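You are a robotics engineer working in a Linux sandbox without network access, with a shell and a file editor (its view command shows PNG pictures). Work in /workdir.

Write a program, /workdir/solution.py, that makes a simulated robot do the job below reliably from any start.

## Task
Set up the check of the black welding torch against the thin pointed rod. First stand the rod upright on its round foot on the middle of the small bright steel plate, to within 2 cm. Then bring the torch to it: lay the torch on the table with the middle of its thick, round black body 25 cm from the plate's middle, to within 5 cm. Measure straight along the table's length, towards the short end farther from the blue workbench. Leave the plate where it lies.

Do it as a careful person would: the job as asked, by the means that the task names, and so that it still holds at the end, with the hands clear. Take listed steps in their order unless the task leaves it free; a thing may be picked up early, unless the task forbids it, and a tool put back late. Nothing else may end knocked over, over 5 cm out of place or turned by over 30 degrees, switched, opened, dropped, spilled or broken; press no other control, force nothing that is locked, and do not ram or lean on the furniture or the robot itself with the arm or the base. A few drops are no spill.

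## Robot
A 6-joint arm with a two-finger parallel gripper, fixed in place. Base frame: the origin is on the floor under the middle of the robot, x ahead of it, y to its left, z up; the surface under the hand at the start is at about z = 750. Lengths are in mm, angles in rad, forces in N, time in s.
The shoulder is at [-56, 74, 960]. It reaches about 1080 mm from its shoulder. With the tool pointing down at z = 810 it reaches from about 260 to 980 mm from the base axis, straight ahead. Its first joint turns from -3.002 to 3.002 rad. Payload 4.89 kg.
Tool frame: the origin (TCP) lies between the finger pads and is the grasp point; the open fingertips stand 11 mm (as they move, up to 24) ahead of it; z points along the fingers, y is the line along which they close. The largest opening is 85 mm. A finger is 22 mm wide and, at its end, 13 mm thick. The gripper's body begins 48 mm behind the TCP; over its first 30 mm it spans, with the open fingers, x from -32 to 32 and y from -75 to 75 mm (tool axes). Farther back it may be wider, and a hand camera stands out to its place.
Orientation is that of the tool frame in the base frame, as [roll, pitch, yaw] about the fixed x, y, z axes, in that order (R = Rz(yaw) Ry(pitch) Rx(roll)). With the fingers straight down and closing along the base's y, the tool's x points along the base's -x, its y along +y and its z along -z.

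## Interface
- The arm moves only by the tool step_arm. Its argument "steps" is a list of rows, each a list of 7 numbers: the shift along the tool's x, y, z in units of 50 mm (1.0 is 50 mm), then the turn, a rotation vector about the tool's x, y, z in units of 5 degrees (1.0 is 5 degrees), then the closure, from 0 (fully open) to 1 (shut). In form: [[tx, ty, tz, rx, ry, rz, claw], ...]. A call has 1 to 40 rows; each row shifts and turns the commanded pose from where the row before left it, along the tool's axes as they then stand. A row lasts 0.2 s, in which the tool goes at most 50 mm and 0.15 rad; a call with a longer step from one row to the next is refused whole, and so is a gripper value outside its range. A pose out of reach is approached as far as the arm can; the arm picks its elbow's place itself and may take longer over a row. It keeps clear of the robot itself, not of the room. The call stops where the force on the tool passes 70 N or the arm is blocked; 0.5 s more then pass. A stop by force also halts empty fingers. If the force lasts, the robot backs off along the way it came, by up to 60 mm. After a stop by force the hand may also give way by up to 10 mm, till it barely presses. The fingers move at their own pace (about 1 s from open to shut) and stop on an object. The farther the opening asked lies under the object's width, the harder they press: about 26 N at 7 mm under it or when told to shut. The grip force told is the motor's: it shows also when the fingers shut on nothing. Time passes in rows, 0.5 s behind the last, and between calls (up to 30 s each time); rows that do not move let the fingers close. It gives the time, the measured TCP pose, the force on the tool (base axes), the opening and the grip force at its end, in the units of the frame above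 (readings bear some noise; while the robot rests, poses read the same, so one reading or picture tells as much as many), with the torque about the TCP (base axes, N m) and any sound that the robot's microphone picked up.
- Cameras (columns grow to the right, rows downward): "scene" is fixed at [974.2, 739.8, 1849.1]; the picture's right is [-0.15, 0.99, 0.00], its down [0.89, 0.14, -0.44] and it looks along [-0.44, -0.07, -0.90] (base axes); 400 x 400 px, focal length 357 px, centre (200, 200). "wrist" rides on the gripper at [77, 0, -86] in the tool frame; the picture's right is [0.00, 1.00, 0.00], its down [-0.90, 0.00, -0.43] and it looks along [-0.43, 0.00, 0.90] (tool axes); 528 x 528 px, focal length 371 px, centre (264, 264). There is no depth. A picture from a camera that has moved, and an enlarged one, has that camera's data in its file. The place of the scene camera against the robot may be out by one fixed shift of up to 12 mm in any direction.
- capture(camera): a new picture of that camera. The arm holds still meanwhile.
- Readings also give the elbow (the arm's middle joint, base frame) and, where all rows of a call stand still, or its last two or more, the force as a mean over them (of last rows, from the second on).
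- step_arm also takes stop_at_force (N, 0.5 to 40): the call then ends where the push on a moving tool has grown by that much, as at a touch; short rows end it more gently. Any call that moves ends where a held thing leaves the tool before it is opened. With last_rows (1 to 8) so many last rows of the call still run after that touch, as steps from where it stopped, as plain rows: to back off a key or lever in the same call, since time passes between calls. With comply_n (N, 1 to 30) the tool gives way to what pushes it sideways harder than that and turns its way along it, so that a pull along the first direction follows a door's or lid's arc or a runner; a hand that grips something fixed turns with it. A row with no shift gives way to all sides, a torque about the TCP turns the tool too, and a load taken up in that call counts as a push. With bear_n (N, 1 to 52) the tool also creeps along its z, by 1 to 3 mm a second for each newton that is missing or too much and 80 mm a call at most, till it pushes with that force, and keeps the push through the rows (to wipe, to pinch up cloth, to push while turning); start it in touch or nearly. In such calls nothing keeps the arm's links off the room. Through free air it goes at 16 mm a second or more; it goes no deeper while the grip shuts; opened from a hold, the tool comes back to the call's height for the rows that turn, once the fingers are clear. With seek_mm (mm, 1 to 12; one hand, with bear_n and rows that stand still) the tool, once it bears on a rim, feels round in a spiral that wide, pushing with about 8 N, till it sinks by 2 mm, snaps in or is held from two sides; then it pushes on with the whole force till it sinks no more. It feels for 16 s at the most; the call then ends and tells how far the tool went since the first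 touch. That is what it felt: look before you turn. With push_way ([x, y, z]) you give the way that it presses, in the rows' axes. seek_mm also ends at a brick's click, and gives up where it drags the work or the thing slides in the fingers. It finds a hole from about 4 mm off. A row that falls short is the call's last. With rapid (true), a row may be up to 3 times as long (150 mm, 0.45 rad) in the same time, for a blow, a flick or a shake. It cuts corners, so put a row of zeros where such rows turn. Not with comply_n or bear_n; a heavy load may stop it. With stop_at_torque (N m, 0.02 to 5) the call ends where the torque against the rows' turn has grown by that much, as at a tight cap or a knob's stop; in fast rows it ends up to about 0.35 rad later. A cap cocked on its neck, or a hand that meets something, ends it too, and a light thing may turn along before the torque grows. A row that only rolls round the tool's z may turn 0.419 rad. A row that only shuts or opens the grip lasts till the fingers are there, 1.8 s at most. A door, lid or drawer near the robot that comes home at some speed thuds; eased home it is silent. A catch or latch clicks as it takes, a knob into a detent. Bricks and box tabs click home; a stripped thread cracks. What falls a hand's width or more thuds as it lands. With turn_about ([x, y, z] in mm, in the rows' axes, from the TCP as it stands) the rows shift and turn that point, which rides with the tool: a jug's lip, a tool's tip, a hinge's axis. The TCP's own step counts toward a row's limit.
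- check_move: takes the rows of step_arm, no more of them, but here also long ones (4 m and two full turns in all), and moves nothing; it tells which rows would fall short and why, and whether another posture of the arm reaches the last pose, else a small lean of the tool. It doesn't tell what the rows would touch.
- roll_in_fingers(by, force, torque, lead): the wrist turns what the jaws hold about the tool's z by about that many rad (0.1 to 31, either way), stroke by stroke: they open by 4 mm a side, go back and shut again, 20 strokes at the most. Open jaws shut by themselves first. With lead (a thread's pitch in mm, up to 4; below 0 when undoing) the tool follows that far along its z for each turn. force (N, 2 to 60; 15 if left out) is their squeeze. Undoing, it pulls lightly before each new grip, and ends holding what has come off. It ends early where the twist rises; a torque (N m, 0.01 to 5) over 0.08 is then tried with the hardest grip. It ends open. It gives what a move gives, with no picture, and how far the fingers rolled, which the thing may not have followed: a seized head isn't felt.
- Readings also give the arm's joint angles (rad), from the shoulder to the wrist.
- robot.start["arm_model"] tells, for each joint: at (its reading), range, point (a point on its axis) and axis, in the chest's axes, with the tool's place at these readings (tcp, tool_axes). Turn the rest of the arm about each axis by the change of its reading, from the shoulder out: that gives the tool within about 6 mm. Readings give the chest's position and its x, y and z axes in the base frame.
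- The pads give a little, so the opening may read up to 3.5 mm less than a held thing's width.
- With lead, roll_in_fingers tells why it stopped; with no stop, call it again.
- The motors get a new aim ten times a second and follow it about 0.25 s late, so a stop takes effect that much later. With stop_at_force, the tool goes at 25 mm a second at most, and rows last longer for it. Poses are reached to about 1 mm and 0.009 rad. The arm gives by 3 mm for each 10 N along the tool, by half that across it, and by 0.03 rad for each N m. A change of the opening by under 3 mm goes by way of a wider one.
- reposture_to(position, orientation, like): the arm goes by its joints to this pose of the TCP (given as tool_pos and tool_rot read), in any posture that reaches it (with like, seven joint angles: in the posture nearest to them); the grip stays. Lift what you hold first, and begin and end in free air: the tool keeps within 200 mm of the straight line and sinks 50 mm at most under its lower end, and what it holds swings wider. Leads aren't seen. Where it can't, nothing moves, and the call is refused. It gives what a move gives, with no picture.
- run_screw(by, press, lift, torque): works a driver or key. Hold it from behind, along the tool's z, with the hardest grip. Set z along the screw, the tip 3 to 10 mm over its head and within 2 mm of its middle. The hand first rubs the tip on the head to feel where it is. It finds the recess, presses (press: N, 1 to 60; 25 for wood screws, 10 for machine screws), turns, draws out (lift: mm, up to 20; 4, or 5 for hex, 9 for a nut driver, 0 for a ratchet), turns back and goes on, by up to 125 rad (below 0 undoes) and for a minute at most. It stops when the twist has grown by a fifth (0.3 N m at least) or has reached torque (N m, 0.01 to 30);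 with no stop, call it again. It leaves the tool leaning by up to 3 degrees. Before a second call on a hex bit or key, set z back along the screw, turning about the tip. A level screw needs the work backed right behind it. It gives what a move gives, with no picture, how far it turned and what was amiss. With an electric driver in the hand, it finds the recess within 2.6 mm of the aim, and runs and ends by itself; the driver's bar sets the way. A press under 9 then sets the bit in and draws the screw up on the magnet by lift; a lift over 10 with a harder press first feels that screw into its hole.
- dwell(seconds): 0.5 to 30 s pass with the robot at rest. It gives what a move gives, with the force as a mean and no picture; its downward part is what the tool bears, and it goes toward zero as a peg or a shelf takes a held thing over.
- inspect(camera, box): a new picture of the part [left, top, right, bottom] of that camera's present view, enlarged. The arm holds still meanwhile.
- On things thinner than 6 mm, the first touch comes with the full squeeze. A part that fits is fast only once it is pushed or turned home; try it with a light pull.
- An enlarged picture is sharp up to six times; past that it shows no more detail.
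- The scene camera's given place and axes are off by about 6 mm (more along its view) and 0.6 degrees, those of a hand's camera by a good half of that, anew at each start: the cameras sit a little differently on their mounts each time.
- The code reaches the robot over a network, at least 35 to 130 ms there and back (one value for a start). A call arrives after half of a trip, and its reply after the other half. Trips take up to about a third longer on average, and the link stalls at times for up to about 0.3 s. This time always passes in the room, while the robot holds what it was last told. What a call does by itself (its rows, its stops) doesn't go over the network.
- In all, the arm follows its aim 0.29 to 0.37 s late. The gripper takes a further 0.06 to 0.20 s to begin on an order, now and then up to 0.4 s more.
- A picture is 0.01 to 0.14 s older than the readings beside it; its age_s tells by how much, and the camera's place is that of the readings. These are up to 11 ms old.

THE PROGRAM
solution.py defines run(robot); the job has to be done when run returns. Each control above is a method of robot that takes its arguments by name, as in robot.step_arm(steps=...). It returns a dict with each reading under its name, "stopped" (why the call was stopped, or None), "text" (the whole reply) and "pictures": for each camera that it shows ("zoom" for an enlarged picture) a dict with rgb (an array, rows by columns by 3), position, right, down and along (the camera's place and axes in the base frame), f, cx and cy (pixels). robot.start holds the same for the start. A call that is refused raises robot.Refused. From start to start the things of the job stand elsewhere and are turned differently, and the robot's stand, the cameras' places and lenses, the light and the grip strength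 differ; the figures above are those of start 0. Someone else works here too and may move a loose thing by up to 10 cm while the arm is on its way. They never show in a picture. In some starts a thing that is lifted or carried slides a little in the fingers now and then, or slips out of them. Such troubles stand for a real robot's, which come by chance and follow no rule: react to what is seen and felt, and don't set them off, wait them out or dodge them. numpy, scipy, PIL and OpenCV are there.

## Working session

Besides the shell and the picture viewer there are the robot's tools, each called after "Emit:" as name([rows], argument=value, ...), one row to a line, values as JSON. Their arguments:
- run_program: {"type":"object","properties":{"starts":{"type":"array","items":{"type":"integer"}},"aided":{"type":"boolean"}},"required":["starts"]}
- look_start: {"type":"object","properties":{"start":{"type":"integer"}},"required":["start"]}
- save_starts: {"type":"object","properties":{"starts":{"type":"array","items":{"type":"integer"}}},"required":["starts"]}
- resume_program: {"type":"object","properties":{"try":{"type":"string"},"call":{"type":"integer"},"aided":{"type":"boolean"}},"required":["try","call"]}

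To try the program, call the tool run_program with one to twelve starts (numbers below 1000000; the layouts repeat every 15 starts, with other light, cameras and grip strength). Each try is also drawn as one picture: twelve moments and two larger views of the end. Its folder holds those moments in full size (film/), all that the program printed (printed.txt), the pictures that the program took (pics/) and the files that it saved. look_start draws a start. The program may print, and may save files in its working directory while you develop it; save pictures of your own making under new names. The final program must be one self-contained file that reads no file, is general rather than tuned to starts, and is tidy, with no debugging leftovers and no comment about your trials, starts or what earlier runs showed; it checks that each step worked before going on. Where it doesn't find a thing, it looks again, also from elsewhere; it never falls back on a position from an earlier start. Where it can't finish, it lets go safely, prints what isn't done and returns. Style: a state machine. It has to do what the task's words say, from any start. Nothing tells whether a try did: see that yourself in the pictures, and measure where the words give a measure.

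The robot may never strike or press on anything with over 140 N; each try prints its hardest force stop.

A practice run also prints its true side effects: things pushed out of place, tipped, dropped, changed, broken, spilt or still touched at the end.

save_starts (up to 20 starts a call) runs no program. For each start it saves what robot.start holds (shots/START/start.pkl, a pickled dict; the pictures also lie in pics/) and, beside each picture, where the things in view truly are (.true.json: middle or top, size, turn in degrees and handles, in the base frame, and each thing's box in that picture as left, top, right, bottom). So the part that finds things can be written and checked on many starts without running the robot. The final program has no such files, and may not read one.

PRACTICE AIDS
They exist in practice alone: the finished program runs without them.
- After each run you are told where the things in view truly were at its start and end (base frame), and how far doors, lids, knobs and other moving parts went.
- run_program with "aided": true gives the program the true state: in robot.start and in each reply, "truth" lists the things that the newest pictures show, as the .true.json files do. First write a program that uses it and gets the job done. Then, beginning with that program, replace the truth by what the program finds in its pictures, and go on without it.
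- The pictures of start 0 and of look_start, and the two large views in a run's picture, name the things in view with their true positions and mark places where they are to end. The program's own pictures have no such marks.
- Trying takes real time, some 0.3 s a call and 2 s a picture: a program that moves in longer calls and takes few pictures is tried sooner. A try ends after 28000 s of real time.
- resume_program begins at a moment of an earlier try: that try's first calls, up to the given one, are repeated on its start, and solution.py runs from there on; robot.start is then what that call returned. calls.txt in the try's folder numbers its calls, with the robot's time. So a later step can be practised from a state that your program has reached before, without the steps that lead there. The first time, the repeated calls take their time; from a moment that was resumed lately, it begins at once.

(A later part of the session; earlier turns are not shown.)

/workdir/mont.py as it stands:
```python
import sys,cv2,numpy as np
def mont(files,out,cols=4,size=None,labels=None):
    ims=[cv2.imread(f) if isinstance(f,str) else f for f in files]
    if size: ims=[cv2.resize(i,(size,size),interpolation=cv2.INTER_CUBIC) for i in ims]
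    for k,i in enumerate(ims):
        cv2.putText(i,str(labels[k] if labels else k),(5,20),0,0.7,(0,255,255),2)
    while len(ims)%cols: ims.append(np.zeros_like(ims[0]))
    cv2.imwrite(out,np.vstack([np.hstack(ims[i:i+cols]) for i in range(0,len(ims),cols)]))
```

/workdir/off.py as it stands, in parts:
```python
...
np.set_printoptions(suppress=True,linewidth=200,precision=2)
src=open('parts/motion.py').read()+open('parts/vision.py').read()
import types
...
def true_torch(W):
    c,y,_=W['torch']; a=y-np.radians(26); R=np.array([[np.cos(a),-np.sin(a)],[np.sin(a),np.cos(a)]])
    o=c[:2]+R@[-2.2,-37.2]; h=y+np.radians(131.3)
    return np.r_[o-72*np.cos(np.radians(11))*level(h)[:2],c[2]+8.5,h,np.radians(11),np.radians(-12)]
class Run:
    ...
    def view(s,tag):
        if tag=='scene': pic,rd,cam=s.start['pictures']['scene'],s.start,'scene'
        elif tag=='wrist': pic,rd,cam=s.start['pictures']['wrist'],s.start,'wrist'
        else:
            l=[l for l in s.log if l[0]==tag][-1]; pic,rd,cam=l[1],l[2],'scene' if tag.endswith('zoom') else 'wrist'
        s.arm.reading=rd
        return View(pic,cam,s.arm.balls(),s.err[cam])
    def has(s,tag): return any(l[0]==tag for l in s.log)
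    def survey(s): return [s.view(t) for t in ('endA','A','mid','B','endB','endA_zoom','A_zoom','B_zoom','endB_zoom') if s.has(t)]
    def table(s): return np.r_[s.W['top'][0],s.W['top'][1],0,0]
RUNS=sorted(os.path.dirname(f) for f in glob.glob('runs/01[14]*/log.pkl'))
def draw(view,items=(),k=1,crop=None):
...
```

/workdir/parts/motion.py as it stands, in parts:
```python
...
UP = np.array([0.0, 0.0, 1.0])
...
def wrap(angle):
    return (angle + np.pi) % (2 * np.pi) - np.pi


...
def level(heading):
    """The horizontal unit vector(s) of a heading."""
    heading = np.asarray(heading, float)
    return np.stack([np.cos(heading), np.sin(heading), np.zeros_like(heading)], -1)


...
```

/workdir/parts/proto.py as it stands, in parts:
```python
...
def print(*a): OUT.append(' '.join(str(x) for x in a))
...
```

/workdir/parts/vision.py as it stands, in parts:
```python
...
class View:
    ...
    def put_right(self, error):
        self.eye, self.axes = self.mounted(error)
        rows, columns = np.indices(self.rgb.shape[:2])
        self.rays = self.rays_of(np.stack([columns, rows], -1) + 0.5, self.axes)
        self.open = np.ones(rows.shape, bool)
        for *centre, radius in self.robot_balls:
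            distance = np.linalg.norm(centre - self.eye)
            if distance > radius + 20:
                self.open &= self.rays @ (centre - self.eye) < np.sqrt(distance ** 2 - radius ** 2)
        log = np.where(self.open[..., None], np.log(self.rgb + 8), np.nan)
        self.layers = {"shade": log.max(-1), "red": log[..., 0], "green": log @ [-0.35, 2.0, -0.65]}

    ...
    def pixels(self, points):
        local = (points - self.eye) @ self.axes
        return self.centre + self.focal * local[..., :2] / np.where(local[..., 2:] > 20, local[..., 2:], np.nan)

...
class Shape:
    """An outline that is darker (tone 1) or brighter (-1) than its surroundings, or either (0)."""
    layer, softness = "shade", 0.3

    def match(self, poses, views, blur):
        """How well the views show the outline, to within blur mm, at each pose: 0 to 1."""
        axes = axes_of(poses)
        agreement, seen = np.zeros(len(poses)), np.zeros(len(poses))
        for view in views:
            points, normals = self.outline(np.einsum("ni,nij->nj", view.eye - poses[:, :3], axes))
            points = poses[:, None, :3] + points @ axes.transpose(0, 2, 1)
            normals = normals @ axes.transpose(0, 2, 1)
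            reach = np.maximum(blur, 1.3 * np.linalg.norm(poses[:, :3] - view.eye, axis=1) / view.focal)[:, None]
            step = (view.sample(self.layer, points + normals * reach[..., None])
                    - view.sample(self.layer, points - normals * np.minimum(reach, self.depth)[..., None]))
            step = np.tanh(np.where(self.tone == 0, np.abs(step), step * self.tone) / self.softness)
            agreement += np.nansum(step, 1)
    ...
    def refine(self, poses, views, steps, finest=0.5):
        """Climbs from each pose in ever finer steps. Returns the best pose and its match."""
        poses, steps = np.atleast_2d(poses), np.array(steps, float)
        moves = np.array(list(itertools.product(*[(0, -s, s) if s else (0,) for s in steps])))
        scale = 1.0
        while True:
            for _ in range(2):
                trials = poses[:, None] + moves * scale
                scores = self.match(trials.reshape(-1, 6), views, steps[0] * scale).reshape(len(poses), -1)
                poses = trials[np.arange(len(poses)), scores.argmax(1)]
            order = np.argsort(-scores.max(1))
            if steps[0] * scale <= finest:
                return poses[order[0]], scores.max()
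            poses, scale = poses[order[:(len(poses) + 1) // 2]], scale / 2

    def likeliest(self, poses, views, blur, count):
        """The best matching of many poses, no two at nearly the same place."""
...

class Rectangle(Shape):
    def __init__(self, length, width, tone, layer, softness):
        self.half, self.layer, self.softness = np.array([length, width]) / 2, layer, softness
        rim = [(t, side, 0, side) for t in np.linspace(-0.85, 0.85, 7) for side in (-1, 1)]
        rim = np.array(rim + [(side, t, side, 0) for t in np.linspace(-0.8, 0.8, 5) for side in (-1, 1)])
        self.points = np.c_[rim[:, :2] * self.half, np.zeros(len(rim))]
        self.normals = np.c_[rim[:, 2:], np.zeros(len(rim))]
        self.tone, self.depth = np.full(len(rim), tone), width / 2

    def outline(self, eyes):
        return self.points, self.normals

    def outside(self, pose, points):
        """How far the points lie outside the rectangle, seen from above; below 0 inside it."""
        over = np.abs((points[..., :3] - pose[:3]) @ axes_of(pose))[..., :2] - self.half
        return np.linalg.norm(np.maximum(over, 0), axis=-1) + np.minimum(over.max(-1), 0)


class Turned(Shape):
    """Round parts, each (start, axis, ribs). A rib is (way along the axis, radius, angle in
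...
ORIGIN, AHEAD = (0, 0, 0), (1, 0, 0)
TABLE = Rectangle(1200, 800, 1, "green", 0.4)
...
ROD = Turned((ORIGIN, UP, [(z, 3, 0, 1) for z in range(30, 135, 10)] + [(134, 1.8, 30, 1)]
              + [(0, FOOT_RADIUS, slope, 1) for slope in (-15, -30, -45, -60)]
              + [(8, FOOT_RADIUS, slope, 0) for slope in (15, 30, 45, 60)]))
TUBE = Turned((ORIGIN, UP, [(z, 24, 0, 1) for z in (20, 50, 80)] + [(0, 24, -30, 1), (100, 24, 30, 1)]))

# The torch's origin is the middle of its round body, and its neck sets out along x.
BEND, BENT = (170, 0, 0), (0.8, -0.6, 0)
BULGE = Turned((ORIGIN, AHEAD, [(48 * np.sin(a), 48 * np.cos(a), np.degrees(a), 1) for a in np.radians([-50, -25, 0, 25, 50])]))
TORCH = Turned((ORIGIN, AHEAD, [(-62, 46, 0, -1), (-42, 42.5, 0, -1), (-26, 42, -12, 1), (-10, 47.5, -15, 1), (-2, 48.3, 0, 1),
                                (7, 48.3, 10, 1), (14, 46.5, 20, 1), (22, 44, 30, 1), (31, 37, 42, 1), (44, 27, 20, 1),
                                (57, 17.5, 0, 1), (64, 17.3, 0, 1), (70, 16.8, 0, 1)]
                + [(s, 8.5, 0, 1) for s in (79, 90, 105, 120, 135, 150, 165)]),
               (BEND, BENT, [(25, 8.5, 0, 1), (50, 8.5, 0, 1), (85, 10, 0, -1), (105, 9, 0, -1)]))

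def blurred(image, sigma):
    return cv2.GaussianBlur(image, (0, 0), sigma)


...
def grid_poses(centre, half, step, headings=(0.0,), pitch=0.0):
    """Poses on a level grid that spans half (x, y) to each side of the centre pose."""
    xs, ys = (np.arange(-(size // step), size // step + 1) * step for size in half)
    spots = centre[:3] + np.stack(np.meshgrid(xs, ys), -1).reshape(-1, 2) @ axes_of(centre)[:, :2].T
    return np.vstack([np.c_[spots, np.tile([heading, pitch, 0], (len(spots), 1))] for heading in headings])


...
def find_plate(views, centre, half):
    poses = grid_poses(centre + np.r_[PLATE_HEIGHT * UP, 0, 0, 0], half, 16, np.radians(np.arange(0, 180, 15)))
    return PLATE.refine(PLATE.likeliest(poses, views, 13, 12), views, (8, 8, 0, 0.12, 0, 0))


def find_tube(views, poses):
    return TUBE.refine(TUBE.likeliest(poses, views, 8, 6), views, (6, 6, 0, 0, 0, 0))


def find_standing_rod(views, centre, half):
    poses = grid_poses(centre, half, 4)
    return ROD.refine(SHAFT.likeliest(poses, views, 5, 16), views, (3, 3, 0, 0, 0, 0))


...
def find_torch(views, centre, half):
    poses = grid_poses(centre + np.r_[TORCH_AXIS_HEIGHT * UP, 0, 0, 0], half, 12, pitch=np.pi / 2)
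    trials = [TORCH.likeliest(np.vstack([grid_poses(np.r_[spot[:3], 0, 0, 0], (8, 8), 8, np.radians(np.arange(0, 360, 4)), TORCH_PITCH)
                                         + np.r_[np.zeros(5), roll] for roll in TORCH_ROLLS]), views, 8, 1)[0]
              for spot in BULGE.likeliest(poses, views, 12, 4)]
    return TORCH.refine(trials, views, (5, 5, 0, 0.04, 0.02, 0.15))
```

```bash
cd /workdir && cat > t_obj.py <<'E'
from off import *
ims=[]
for d in RUNS:
    r=Run(d); V=r.survey(); W=r.W; t=[time.time()]
    T,sT=TABLE.refine(r.table()+[15,-10,0,.02,0,0],V,(20,20,0,.03,0,0)); t.append(time.time())
    half=TABLE.half-20
    P,sP=find_plate(V,T,half); t.append(time.time())
    R,sR=find_standing_rod(V,T,half); t.append(time.time())
    O,sO=find_torch(V,T,half); t.append(time.time())
    g=grid_poses(T,half,10); g=g[np.linalg.norm(g[:,:2]-O[:2],axis=1)>90]
    U,sU=find_tube(V,g); t.append(time.time())
    tt=true_torch(W)
    print(d[5:],'T',(T[:2]-W['top'][0][:2]).round(),round(sT,2),'P',(P[:2]-W['plate'][0][:2]).round(1),round(sP,2),'R',(R[:2]-W['rod'][0][:2]).round(1),round(sR,2),'O',(O[:2]-tt[:2]).round(1),np.degrees(wrap(O[3:]-tt[3:])).round(1),round(sO,2),'U',(U[:2]-W['offcut'][0][:2]).round() if 'offcut' in W else U[:2],round(sU,2),np.diff(t).round(1))
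E
python3 t_obj.py
```

```text
011_start1 T [1. 1.] 0.59 P [1.3 0.1] 0.92 R [-0.5 -0.4] 0.78 O [1.4 1.7] [ 1.  -0.4  1.6] 0.6 U [-2. -2.] 0.51 [0.1 3.  3.  2.6 0.5]
011_start2 T [-0.  1.] 0.45 P [ 0.9 -0.5] 0.94 R [0.3 1. ] 0.71 O [-3.1  1. ] [  0.1   1.8 -25.8] 0.48 U [-2.  5.] 0.6 [0.1 2.9 2.6 2.3 0.5]
011_start3 T [ 1. -0.] 0.54 P [ 1.  -1.3] 0.92 R [-0.2 -2.1] 0.75 O [-0.4 -1.1] [-0.  -1.4  2.7] 0.6 U [-9. -4.] 0.58 [0.1 2.4 2.7 2.4 0.5]
011_start4 T [0. 2.] 0.56 P [0.5 1.3] 0.93 R [1.2 2.1] 0.78 O [0.2 2.4] [ 0.6 -0.8 -2.1] 0.6 U [-11.  -9.] 0.52 [0.1 3.2 3.3 2.6 0.6]
011_start6 T [-1.  0.] 0.61 P [-0.   1.1] 0.92 R [-0.9  1.3] 0.67 O [-0.3  2.8] [0.1 0.3 7.5] 0.56 U [-1.  2.] 0.55 [0.1 2.7 2.9 2.4 0.4]
011_start7 T [ 2. -2.] 0.45 P [ 0.6 -2.3] 0.91 R [ 2.2 -3.1] 0.73 O [ 2.4 -0.5] [-0.4  1.4 -4.3] 0.58 U [ 2. -2.] 0.53 [0.1 2.8 3.1 2.4 0.4]
014_start10 T [3. 4.] 0.52 P [ 0.4 -1.3] 0.96 R [-0.5 -1. ] 0.79 O [-1.1 -1.2] [-0.   0.1 -5.4] 0.61 U [-12. -20.] 0.53 [0.1 3.  3.3 3.  0.5]
014_start11 T [-2.  1.] 0.52 P [-0.7 -0.1] 0.94 R [-2.2  1.7] 0.77 O [-2.5  3.3] [  0.8   0.6 -12.9] 0.55 U [-1. -3.] 0.51 [0.1 3.2 3.7 2.9 0.6]
014_start12 T [1. 1.] 0.59 P [ 1.1 -1.1] 0.95 R [1.1 0.9] 0.78 O [1.1 2. ] [  0.6  -0.1 -11.3] 0.6 U [2. 1.] 0.56 [0.1 3.2 3.5 3.6 0.6]
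014_start13 T [2. 0.] 0.58 P [ 1.6 -0.1] 0.95 R [ 2.2 -0.6] 0.74 O [-4.7  1.3] [-0.2 -0.8  1.6] 0.61 U [7. 1.] 0.59 [0.1 4.1 3.5 3.8 0.8]
014_start14 T [ 1. -2.] 0.5 P [ 1.5 -0.1] 0.94 R [1.6 0.6] 0.8 O [ 0.9 -0.3] [ 0.3 -0.8 -1.1] 0.63 U [ 1. -0.] 0.65 [0.1 3.1 3.6 3.1 0.6]
014_start15 T [3. 2.] 0.58 P [ 0.2 -1.7] 0.94 R [2.4 0.6] 0.74 O [-2.9  1.7] [ 0.3 -0.2  0.5] 0.65 U [-1. -2.] 0.64 [0.1 3.3 4.2 3.8 0.8]
014_start16 T [7. 0.] 0.49 P [ 2.9 -0.5] 0.94 R [ 3.4 -0.6] 0.77 O [ 1.2 -1. ] [-0.2  0.1 -5.9] 0.6 U [-71.  31.] 0.46 [0.1 4.5 5.  3.5 0.6]
014_start9 T [4. 7.] 0.46 P [0.2 0.9] 0.93 R [0.3 1.3] 0.69 O [-3.9  3.4] [-0.2 -0.2 -1.1] 0.62 U [-2. -0.] 0.73 [0.1 3.3 3.4 2.9 0.6]
```

```bash
cd /workdir && cat > t_ov.py <<'E'
from off import *
def crop(view,items,X,half,size=500):
    u,v=view.pixels(X); h=half*view.focal/np.linalg.norm(X-view.eye); k=size/(2*h)
    if not np.isfinite(u) or k>12: return np.zeros((size,size,3),np.uint8)
    im=draw(view,items,k); M=np.float32([[1,0,size/2-u*k],[0,1,size/2-v*k]])
    return cv2.warpAffine(im,M,(size,size))
if __name__=='__main__':
  ims=[]
  for d in ('runs/014_start16','runs/014_start9','runs/011_start3'):
    r=Run(d); W=r.W; T=r.table()
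    V=[r.view('prerod'),r.view('prerod_zoom')]
    c=np.r_[W['rod'][0][:2],750,0,0,0]
    R,s=find_standing_rod(V,c,(110,110)); print(R[:2]-c[:2],s)
    ims+=[crop(v,[(ROD,R)],R[:3]+[0,0,60],95) for v in V]
    V=[r.view('torchtop'),r.view('torchtop_zoom')]; tt=true_torch(W)
    O,s=find_torch(V,np.r_[tt[:2],750,0,0,0],(110,110)); print(O-tt,s)
    ims+=[crop(v,[(TORCH,O)],O[:3]+60*level(O[3]),170) for v in V]
  mont(ims,'v/a.png',cols=4)
E
python3 t_ov.py
```

```text
[ 0.5  -1.38] 0.7355118463589299
[ 1.5  -1.25  0.   -0.01 -0.02 -0.04] 0.49955385883974696
[0.   1.38] 0.7089619022837468
[-2.44  2.75  0.   -0.    0.   -0.04] 0.5167175394995525
[ 0.38 -0.75] 0.7414989342658651
[ 0.62 -1.31  0.   -0.01 -0.02 -0.08] 0.6008949855860308
```

View /workdir/v/a.png

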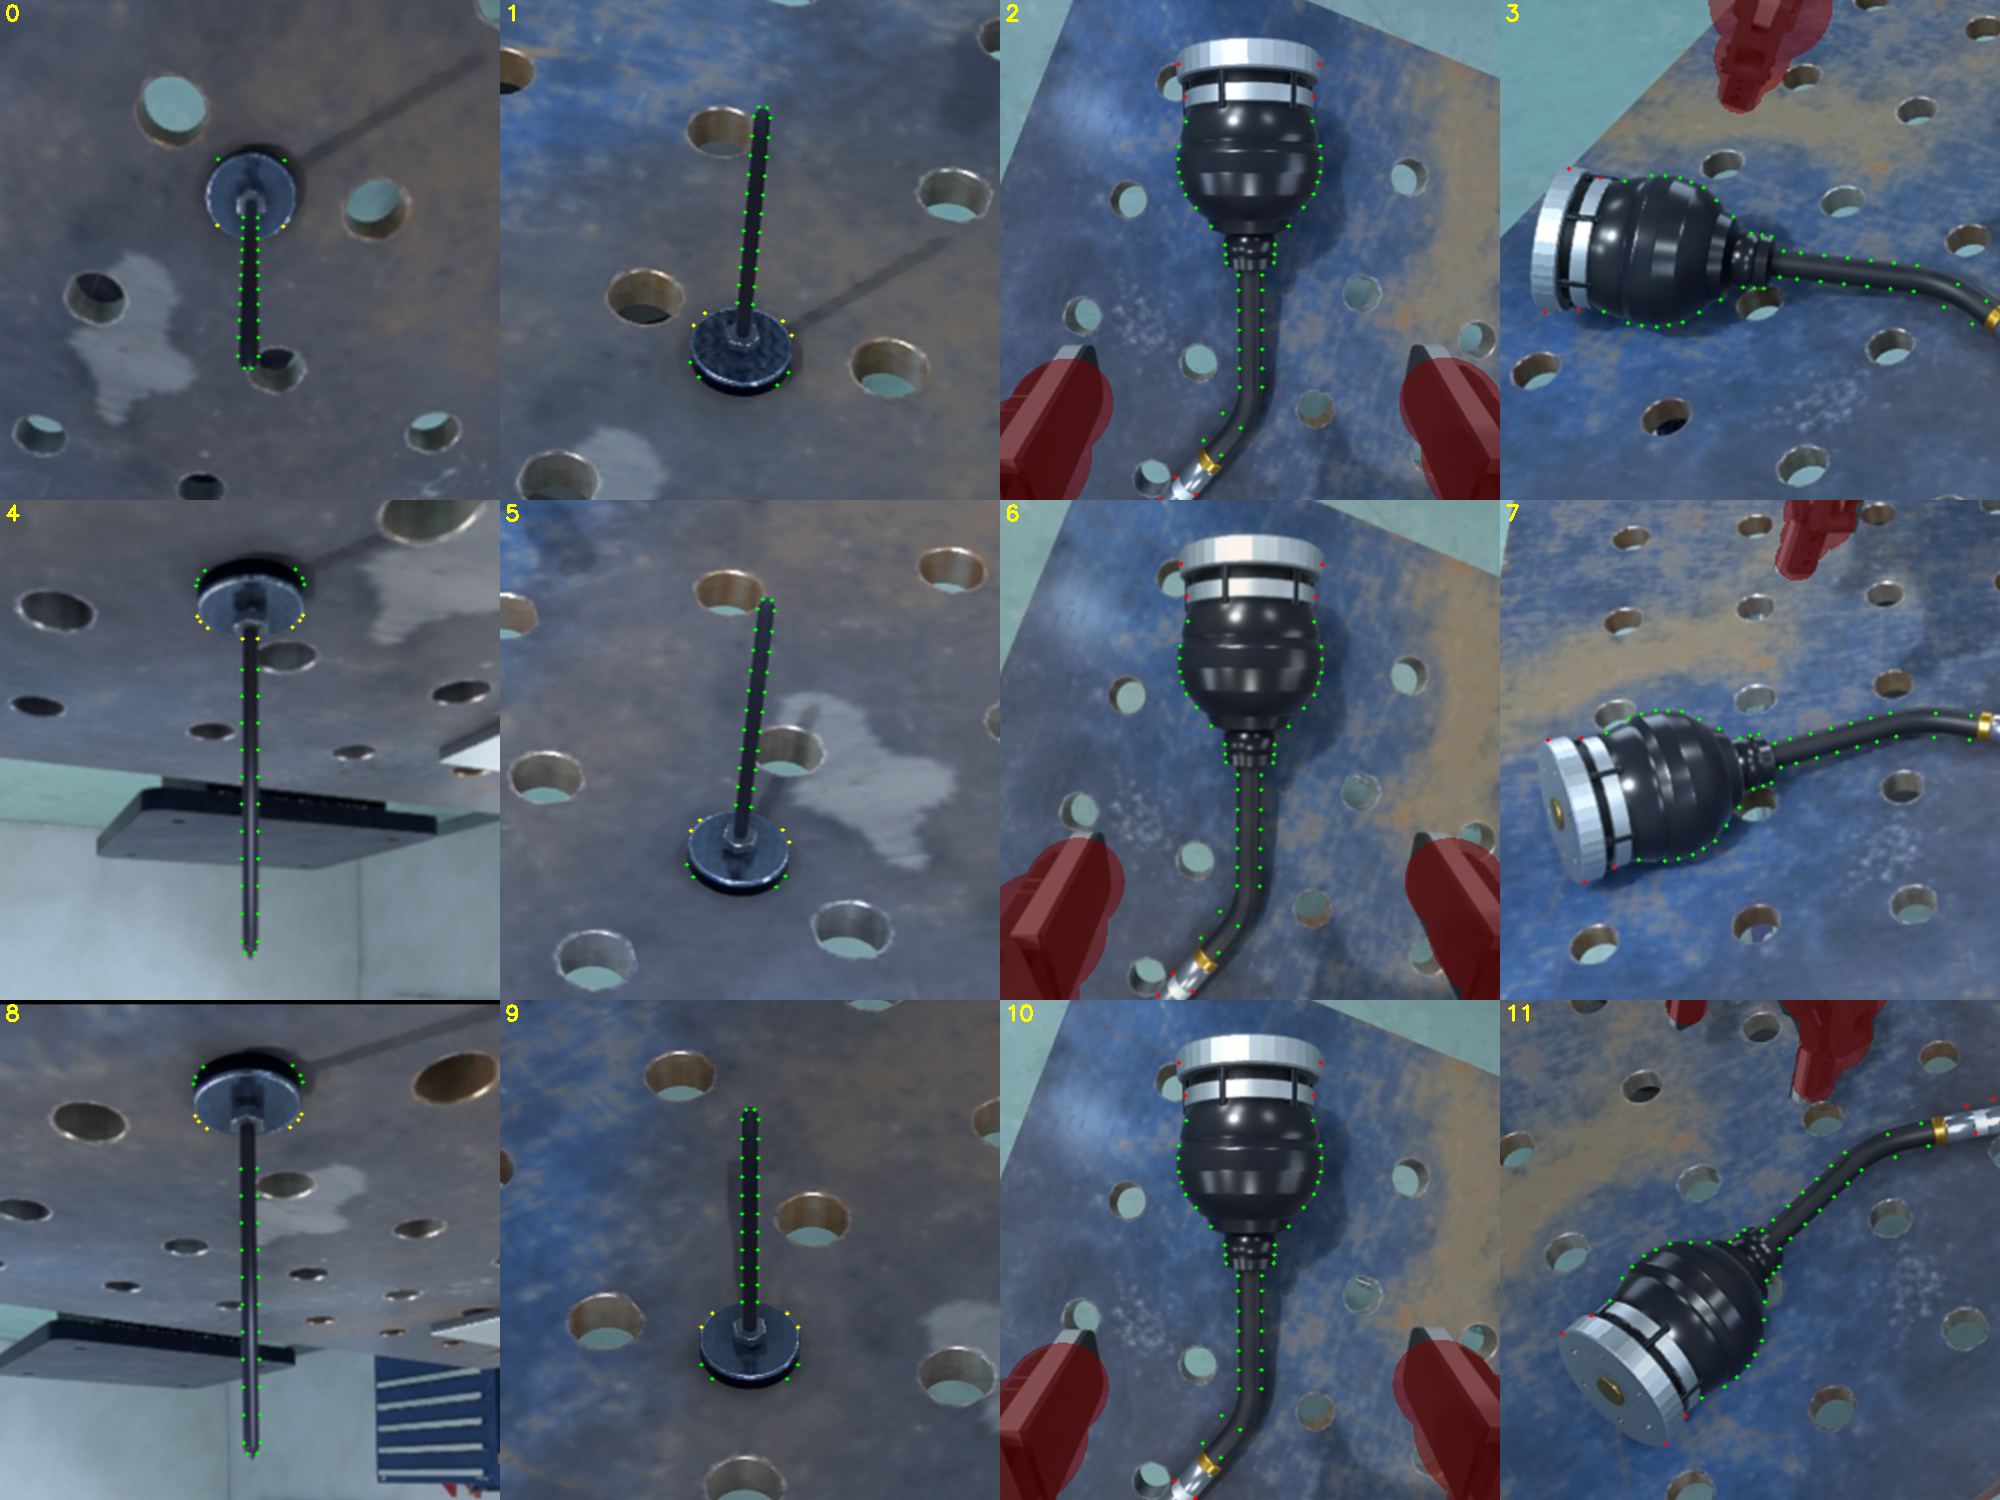

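```bash
cd /workdir && python3 - <<'E'
s=open('parts/vision.py').read()
s=s.replace("for slope in (-15, -30, -45, -60)]","for slope in (-10, -20, -30, -42, -56)]").replace("for slope in (15, 30, 45, 60)]","for slope in (10, 20, 30, 42)]")
s=s.replace("BEND, BENT = (170, 0, 0), (0.8, -0.6, 0)","BEND, BENT = (185, 0, 0), (0.755, -0.656, 0)")
s=s.replace("[(25, 8.5, 0, 1), (50, 8.5, 0, 1), (85, 10, 0, -1), (105, 9, 0, -1)]","[(20, 8.5, 0, 1), (40, 8.5, 0, 1), (70, 10, 0, -1), (90, 9.5, 0, -1)]")
s=s.replace("return poses[order[0]], scores.max()","return poses[order[0]], self.match(poses[order[:1]], views, max(finest, 3.0))[0]")
s=s.replace("log @ [-0.35, 2.0, -0.65]","log @ [-1.2, 3.4, -1.8]")
s=s.replace("for *centre, radius in self.robot_balls:","for *centre, radius in self.robot_balls + [0, 0, 0, 4]:")
open('parts/vision.py','w').write(s)
E
cat > t_ov2.py <<'E'
from t_ov import *
ims=[]
for d in ('runs/014_start16','runs/014_start10','runs/011_start4'):
    r=Run(d); W=r.W; T=r.table(); V=r.survey()
    U=np.r_[W['offcut'][0][:2],750,0,0,0]
    print([round(TUBE.match(U[None],[v],3)[0],2) for v in V])
    ims+=[crop(v,[(TUBE,U)],U[:3]+[0,0,50],110,330) for v in [V[1],V[2],V[3],V[5],V[-2],V[-1]]]
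mont(ims,'v/a.png',cols=6)
E
python3 t_ov2.py
```

```text
[np.float64(0.0), np.float64(0.25), np.float64(0.0), np.float64(0.0), np.float64(0.0), np.float64(0.32), np.float64(0.32), np.float64(0.27), np.float64(0.29)]
[np.float64(0.0), np.float64(-0.15), np.float64(-0.05), np.float64(0.0), np.float64(0.0), np.float64(0.44), np.float64(0.43), np.float64(0.44), np.float64(0.44)]
[np.float64(0.0), np.float64(0.22), np.float64(-0.12), np.float64(0.0), np.float64(0.0), np.float64(0.56), np.float64(0.51)]
```

View /workdir/v/a.png

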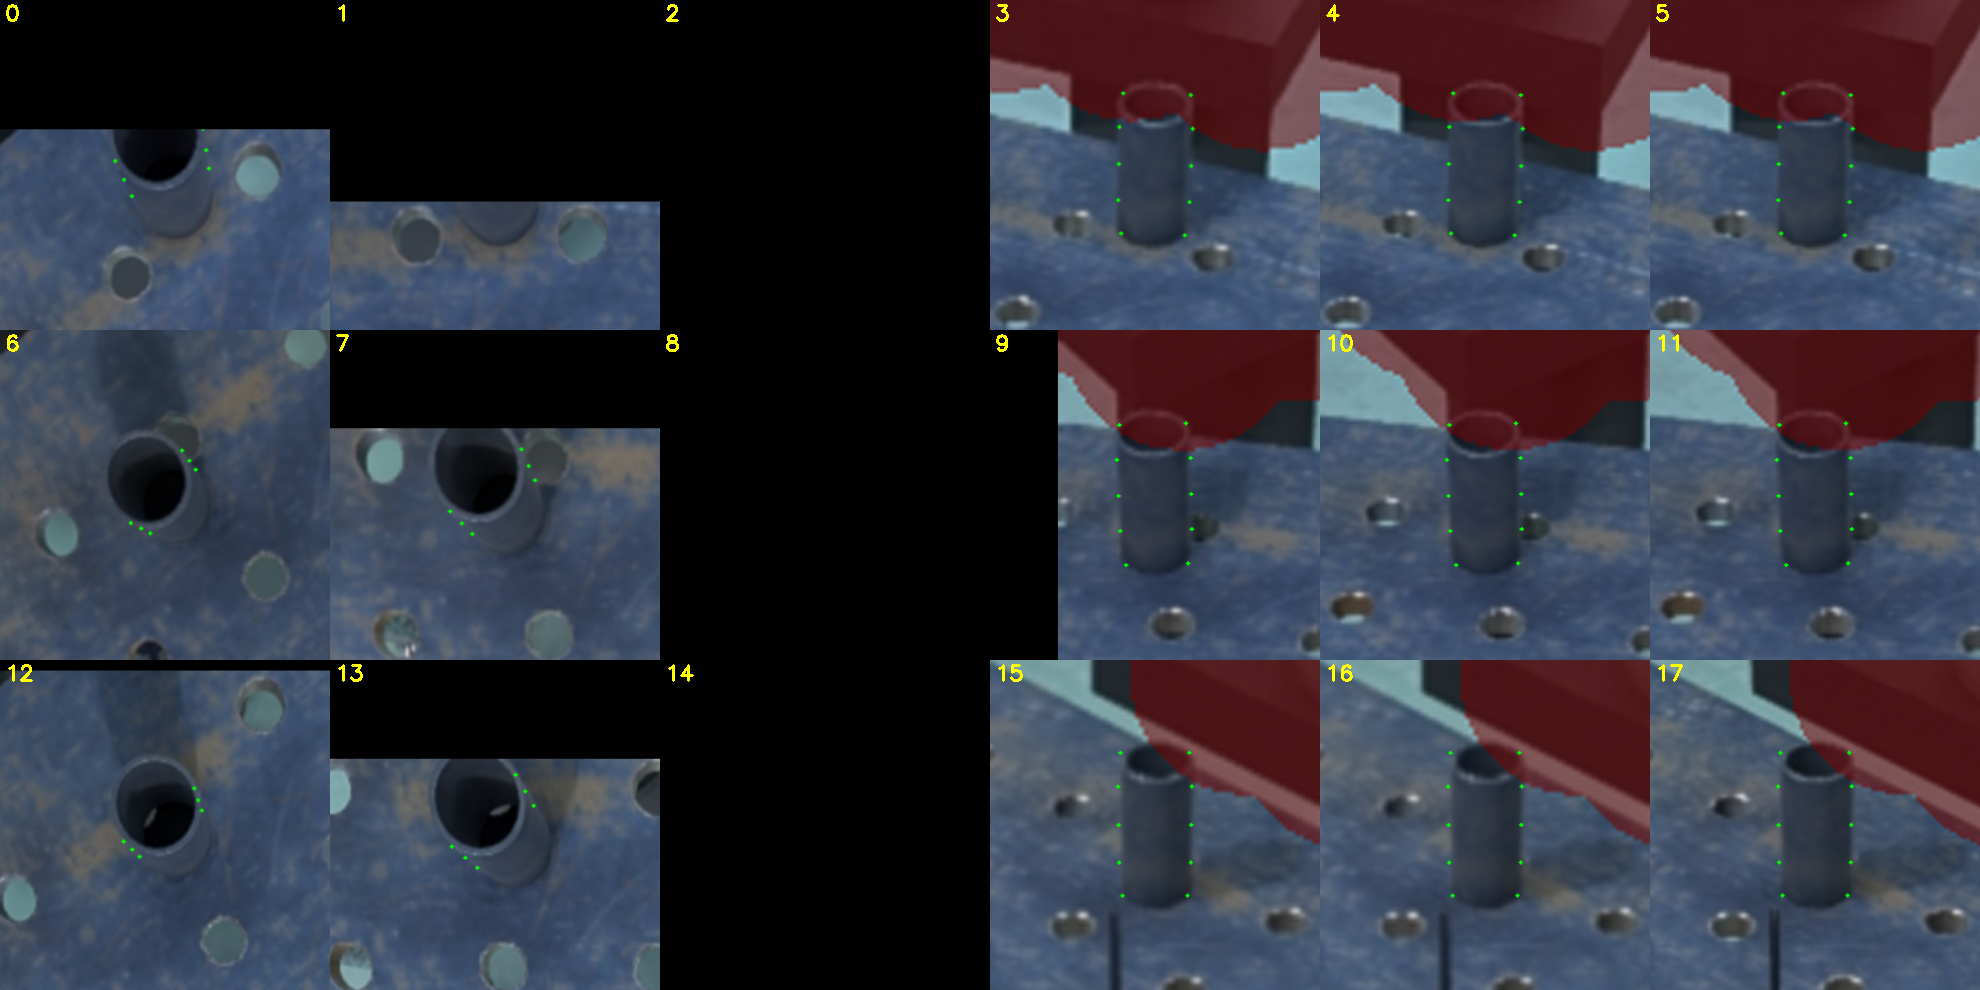

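```bash
cd /workdir && python3 - <<'E'
s=open('parts/vision.py').read()
old=s[s.index("class Rectangle(Shape):"):s.index("    def outside(self, pose, points):")]
new='''class Disc(Shape):
    """A dark, level disc at some height over the origin."""

    def __init__(self, radius, height, softness):
        self.normals = level(np.radians(np.arange(0, 360, 30)))
        self.points = radius * self.normals + height * UP
        self.tone, self.depth, self.softness = np.ones(len(self.points)), radius, softness


class Rectangle(Shape):
    def __init__(self, length, width, tone, layer, softness):
        self.half, self.layer, self.softness = np.array([length, width]) / 2, layer, softness
        rim = [(t, side, 0, side) for t in np.linspace(-0.85, 0.85, 7) for side in (-1, 1)]
        rim = np.array(rim + [(side, t, side, 0) for t in np.linspace(-0.8, 0.8, 5) for side in (-1, 1)])
        self.points = np.c_[rim[:, :2] * self.half, np.zeros(len(rim))]
        self.normals = np.c_[rim[:, 2:], np.zeros(len(rim))]
        self.tone, self.depth = np.full(len(rim), tone), width / 2

'''
s=s.replace(old,new)
s=s.replace('''    layer, softness = "shade", 0.3

''','''    layer, softness = "shade", 0.3

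    def outline(self, eyes):
        """Points of the outline and their outward normals, as seen from each eye (own axes)."""
        return self.points, self.normals

''')
s=s.replace("TUBE = Turned((ORIGIN, UP, [(z, 24, 0, 1) for z in (20, 50, 80)] + [(0, 24, -30, 1), (100, 24, 30, 1)]))","TUBE_MOUTH = Disc(20.5, 100, 0.6)")
s=s.replace("return TUBE.refine(TUBE.likeliest(poses, views, 8, 6), views, (6, 6, 0, 0, 0, 0))","return TUBE_MOUTH.refine(TUBE_MOUTH.likeliest(poses, views, 7, 8), views, (5, 5, 0, 0, 0, 0), finest=2.5)")
s+='''

def workbench_evidence(view, table):
    """How much of a blue bench with wooden boards a view shows beyond the table."""
    red, green, blue = np.moveaxis(np.log(view.rgb + 8), -1, 0)
    with np.errstate(divide="ignore"):
        way = (table[2] - view.eye[2]) / view.rays[..., 2:]
    beyond = view.open & ((way[..., 0] < 0) | (TABLE.outside(table, view.eye + way * view.rays) > 30))
    walls = beyond & (green > np.percentile(green[beyond], 70))
    warmth = red - blue - np.median((red - blue)[walls])
    brightness = green - np.median(green[walls])
    paint = beyond & (warmth < -0.45) & (brightness < -0.6)
    wood = beyond & (warmth > 0.25) & (brightness > -1.0)
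    return float(np.sqrt(blurred(paint.astype(np.float32), 12) * blurred(wood.astype(np.float32), 12)).mean())
'''
open('parts/vision.py','w').write(s)
E
cat > t_obj2.py <<'E'
from off import *
for d in RUNS:
    r=Run(d); V=r.survey(); W=r.W; T=r.table(); half=TABLE.half-20; O=true_torch(W)
    g=grid_poses(T,half,8); g=g[np.linalg.norm(g[:,:2]-O[:2],axis=1)>90]
    U,sU=find_tube(V,g); g=g[np.linalg.norm(g[:,:2]-U[:2],axis=1)>60]; U2,sU2=find_tube(V,g)
    print(d[5:],'U',(U[:2]-W['offcut'][0][:2]).round() if 'offcut' in W else U[:2],round(sU,2),round(sU2,2),'bench',[round(1000*workbench_evidence(r.view(t),T),1) for t in ('endA','endB')])
E
python3 t_obj2.py
cat > t_obj3.py <<'E'
from off import *
for d in RUNS:
    r=Run(d); out=[]
    for tag,kind in (('prerod','rod'),('rod50','rod'),('rod0','rod'),('preplate','plate'),('overplate','plate'),('rodplaced','plate'),('rodplaced','rod'),('torchtop','torch'),('torchpre','torch'),('end','torch')):
        W=r.Ws[tag]; V=[r.view(t) for t in (tag,tag+'_zoom') if r.has(t)]
        for VV in ([V,V[:1]] if len(V)>1 else [V]):
            if kind=='rod': c=np.r_[W['rod'][0]-[0,0,69],0,0,0]; p,s=find_standing_rod(VV,c+[13,-17,0,0,0,0],(110,110))
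            if kind=='plate': c=np.r_[W['plate'][0]-[0,0,5],0,0,0]; p,s=find_plate(VV,c+[13,-17,0,0,0,0],(110,110))
            if kind=='torch': c=np.r_[true_torch(W)[:2],750,0,0,0]; p,s=find_torch(VV,c+[13,-17,0,0,0,0],(110,110))
            out.append(f'{np.linalg.norm((p-c)[:2]):.0f}/{s*100:.0f}')
        out.append('|')
    print(d[5:].ljust(12),*out)
E
python3 t_obj3.py
```

```text
011_start1 U [-1.  0.] 0.76 0.31 bench [0.0, 25.7]
011_start2 U [0. 1.] 0.74 0.29 bench [0.0, 23.2]
011_start3 U [-0. -2.] 0.7 0.42 bench [0.0, 25.6]
011_start4 U [-1.  0.] 0.77 0.42 bench [0.0, 26.9]
011_start6 U [0. 0.] 0.78 0.28 bench [0.0, 26.2]
011_start7 U [ 1. -2.] 0.87 0.34 bench [0.0, 26.3]
014_start10 U [-1. -2.] 0.77 0.43 bench [0.0, 26.3]
014_start11 U [-0. -1.] 0.77 0.4 bench [0.0, 24.6]
014_start12 U [ 19. 105.] 0.44 0.43 bench [0.0, 25.1]
014_start13 U [ 3. -0.] 0.61 0.25 bench [0.0, 23.4]
014_start14 U [ 1. -1.] 0.76 0.37 bench [0.0, 24.7]
014_start15 U [ 1. -2.] 0.75 0.4 bench [0.0, 24.0]
014_start16 U [ 1. -2.] 0.64 0.48 bench [0.0, 25.6]
014_start9 U [-0.  0.] 0.72 0.34 bench [0.0, 24.3]
011_start1   2/62 3/62 | 8/66 | 7/41 | 2/87 1/71 | 1/76 | 1/89 1/80 | 1/74 1/72 | 3/55 3/55 | 1/47 | 2/46 44/26 |
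011_start2   1/58 8/64 | 4/63 | 2/48 | 1/87 3/71 | 3/66 | 2/77 3/73 | 1/75 4/64 | 2/49 1/55 | 3/43 | 3/41 3/36 |
011_start3   1/50 1/40 | 9/58 | 19/53 | 2/85 3/71 | 2/45 | 3/81 4/67 | 2/80 3/72 | 1/65 1/53 | 2/45 | 87/23 37/29 |
011_start4   1/67 1/60 | 4/65 | 12/54 | 2/86 1/71 | 1/79 | 1/88 1/79 | 1/75 1/68 | 2/62 1/52 | 2/42 | 2/54 1/44 |
011_start6   1/49 3/60 | 14/47 | 1/53 | 0/84 0/70 | 0/63 | 1/88 1/78 | 2/76 1/64 | 2/44 2/55 | 3/44 | 2/51 2/44 |
011_start7   2/51 2/38 | 9/53 | 10/60 | 3/81 3/65 | 2/73 | 3/86 2/78 | 2/64 5/48 | 35/37 2/54 | 2/44 | 36/31 1/44 |
014_start10  3/61 4/64 | 4/62 | 5/51 | 2/87 3/70 | 2/89 2/80 | 2/89 2/80 | 2/79 2/71 | 2/64 2/56 | 1/43 | 2/58 2/50 |
014_start11  1/58 6/65 | 1/40 | 1/39 | 1/81 1/63 | 1/83 1/67 | 1/85 0/78 | 1/65 8/66 | 2/50 3/53 | 22/38 | 1/56 2/44 |
014_start12  1/64 1/58 | 1/46 | 1/49 | 1/82 1/68 | 1/87 2/78 | 1/86 2/80 | 2/73 2/62 | 2/58 2/55 | 3/49 | 2/58 3/49 |
014_start13  2/53 5/65 | 3/54 | 7/31 | 2/86 2/73 | 2/83 1/77 | 1/89 1/80 | 2/74 2/68 | 1/64 1/57 | 4/44 | 3/44 34/30 |
014_start14  1/61 3/58 | 3/66 | 18/46 | 1/81 2/70 | 2/79 2/57 | 2/85 2/76 | 1/77 2/67 | 1/63 2/55 | 5/47 | 32/32 53/30 |
014_start15  1/54 2/42 | 3/68 | 3/65 | 2/81 2/65 | 2/80 35/60 | 3/82 3/68 | 2/73 3/58 | 1/67 1/58 | 2/46 | 1/52 3/45 |
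014_start16  1/56 2/57 | 1/51 | 3/52 | 3/78 2/61 | 2/85 2/77 | 3/87 2/77 | 2/78 2/65 | 2/62 9/46 | 6/43 | 41/26 4/39 |
014_start9   1/52 1/45 | 1/49 | 2/41 | 1/80 1/62 | 1/79 62/37 | 2/88 2/76 | 2/79 1/65 | 4/63 3/55 | 4/45 | 6/42 7/41 |
```

```bash
cd /workdir && cat > t_ov3.py <<'E'
from t_ov import *
ims=[]
for d,tag in (('011_start3','end'),('011_start7','torchtop'),('011_start7','end'),('014_start14','end'),('014_start16','end'),('014_start13','end')):
    r=Run('runs/'+d); W=r.Ws[tag]; V=[r.view(tag),r.view(tag+'_zoom')]; tt=true_torch(W)
    O,s=find_torch(V,np.r_[tt[:2],750,0,0,0]+[13,-17,0,0,0,0],(110,110))
    O2,s2=TORCH.refine(tt,V,(2,2,0,.02,.02,.1)); print(d,tag,O-tt,round(s,2),O2-tt,round(s2,2),[round(float(BULGE.match(np.r_[tt[:3],0,np.pi/2,0][None],[v],12)[0]),2) for v in V])
    ims+=[crop(v,[(TORCH,O)],tt[:3]+60*level(tt[3]),170) for v in V]
mont(ims,'v/a.png',cols=4)
E
python3 t_ov3.py
```

```text
011_start3 end [ 42.38 -76.19   0.    -0.42  -0.02  -2.57] 0.23 [ 0.   -0.5   0.    0.01 -0.02  0.1 ] 0.44 [0.43, 0.24]
011_start7 torchtop [-33.56  -9.94   0.    -0.1    0.04  -0.08] 0.37 [ 2.   -1.    0.    0.   -0.02  0.05] 0.61 [0.17, 0.43]
011_start7 end [-24.38 -27.06   0.    -0.14   0.04   0.28] 0.31 [ 0.   -1.    0.   -0.01 -0.01  0.  ] 0.47 [0.41, -0.05]
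014_start14 end [-14.31  29.06   0.     0.15   0.05   0.11] 0.32 [-0.5  -0.5   0.   -0.   -0.01  0.02] 0.49 [0.35, 0.24]
014_start16 end [-31.5   25.56   0.    -0.23   0.06   0.11] 0.26 [ 2.   -3.    0.   -0.02  0.01 -0.05] 0.48 [0.36, 0.21]
014_start13 end [ 2.31 -1.56  0.   -0.01 -0.02  0.04] 0.44 [ 3.   -1.5   0.   -0.   -0.04  0.1 ] 0.45 [0.42, 0.4]
```

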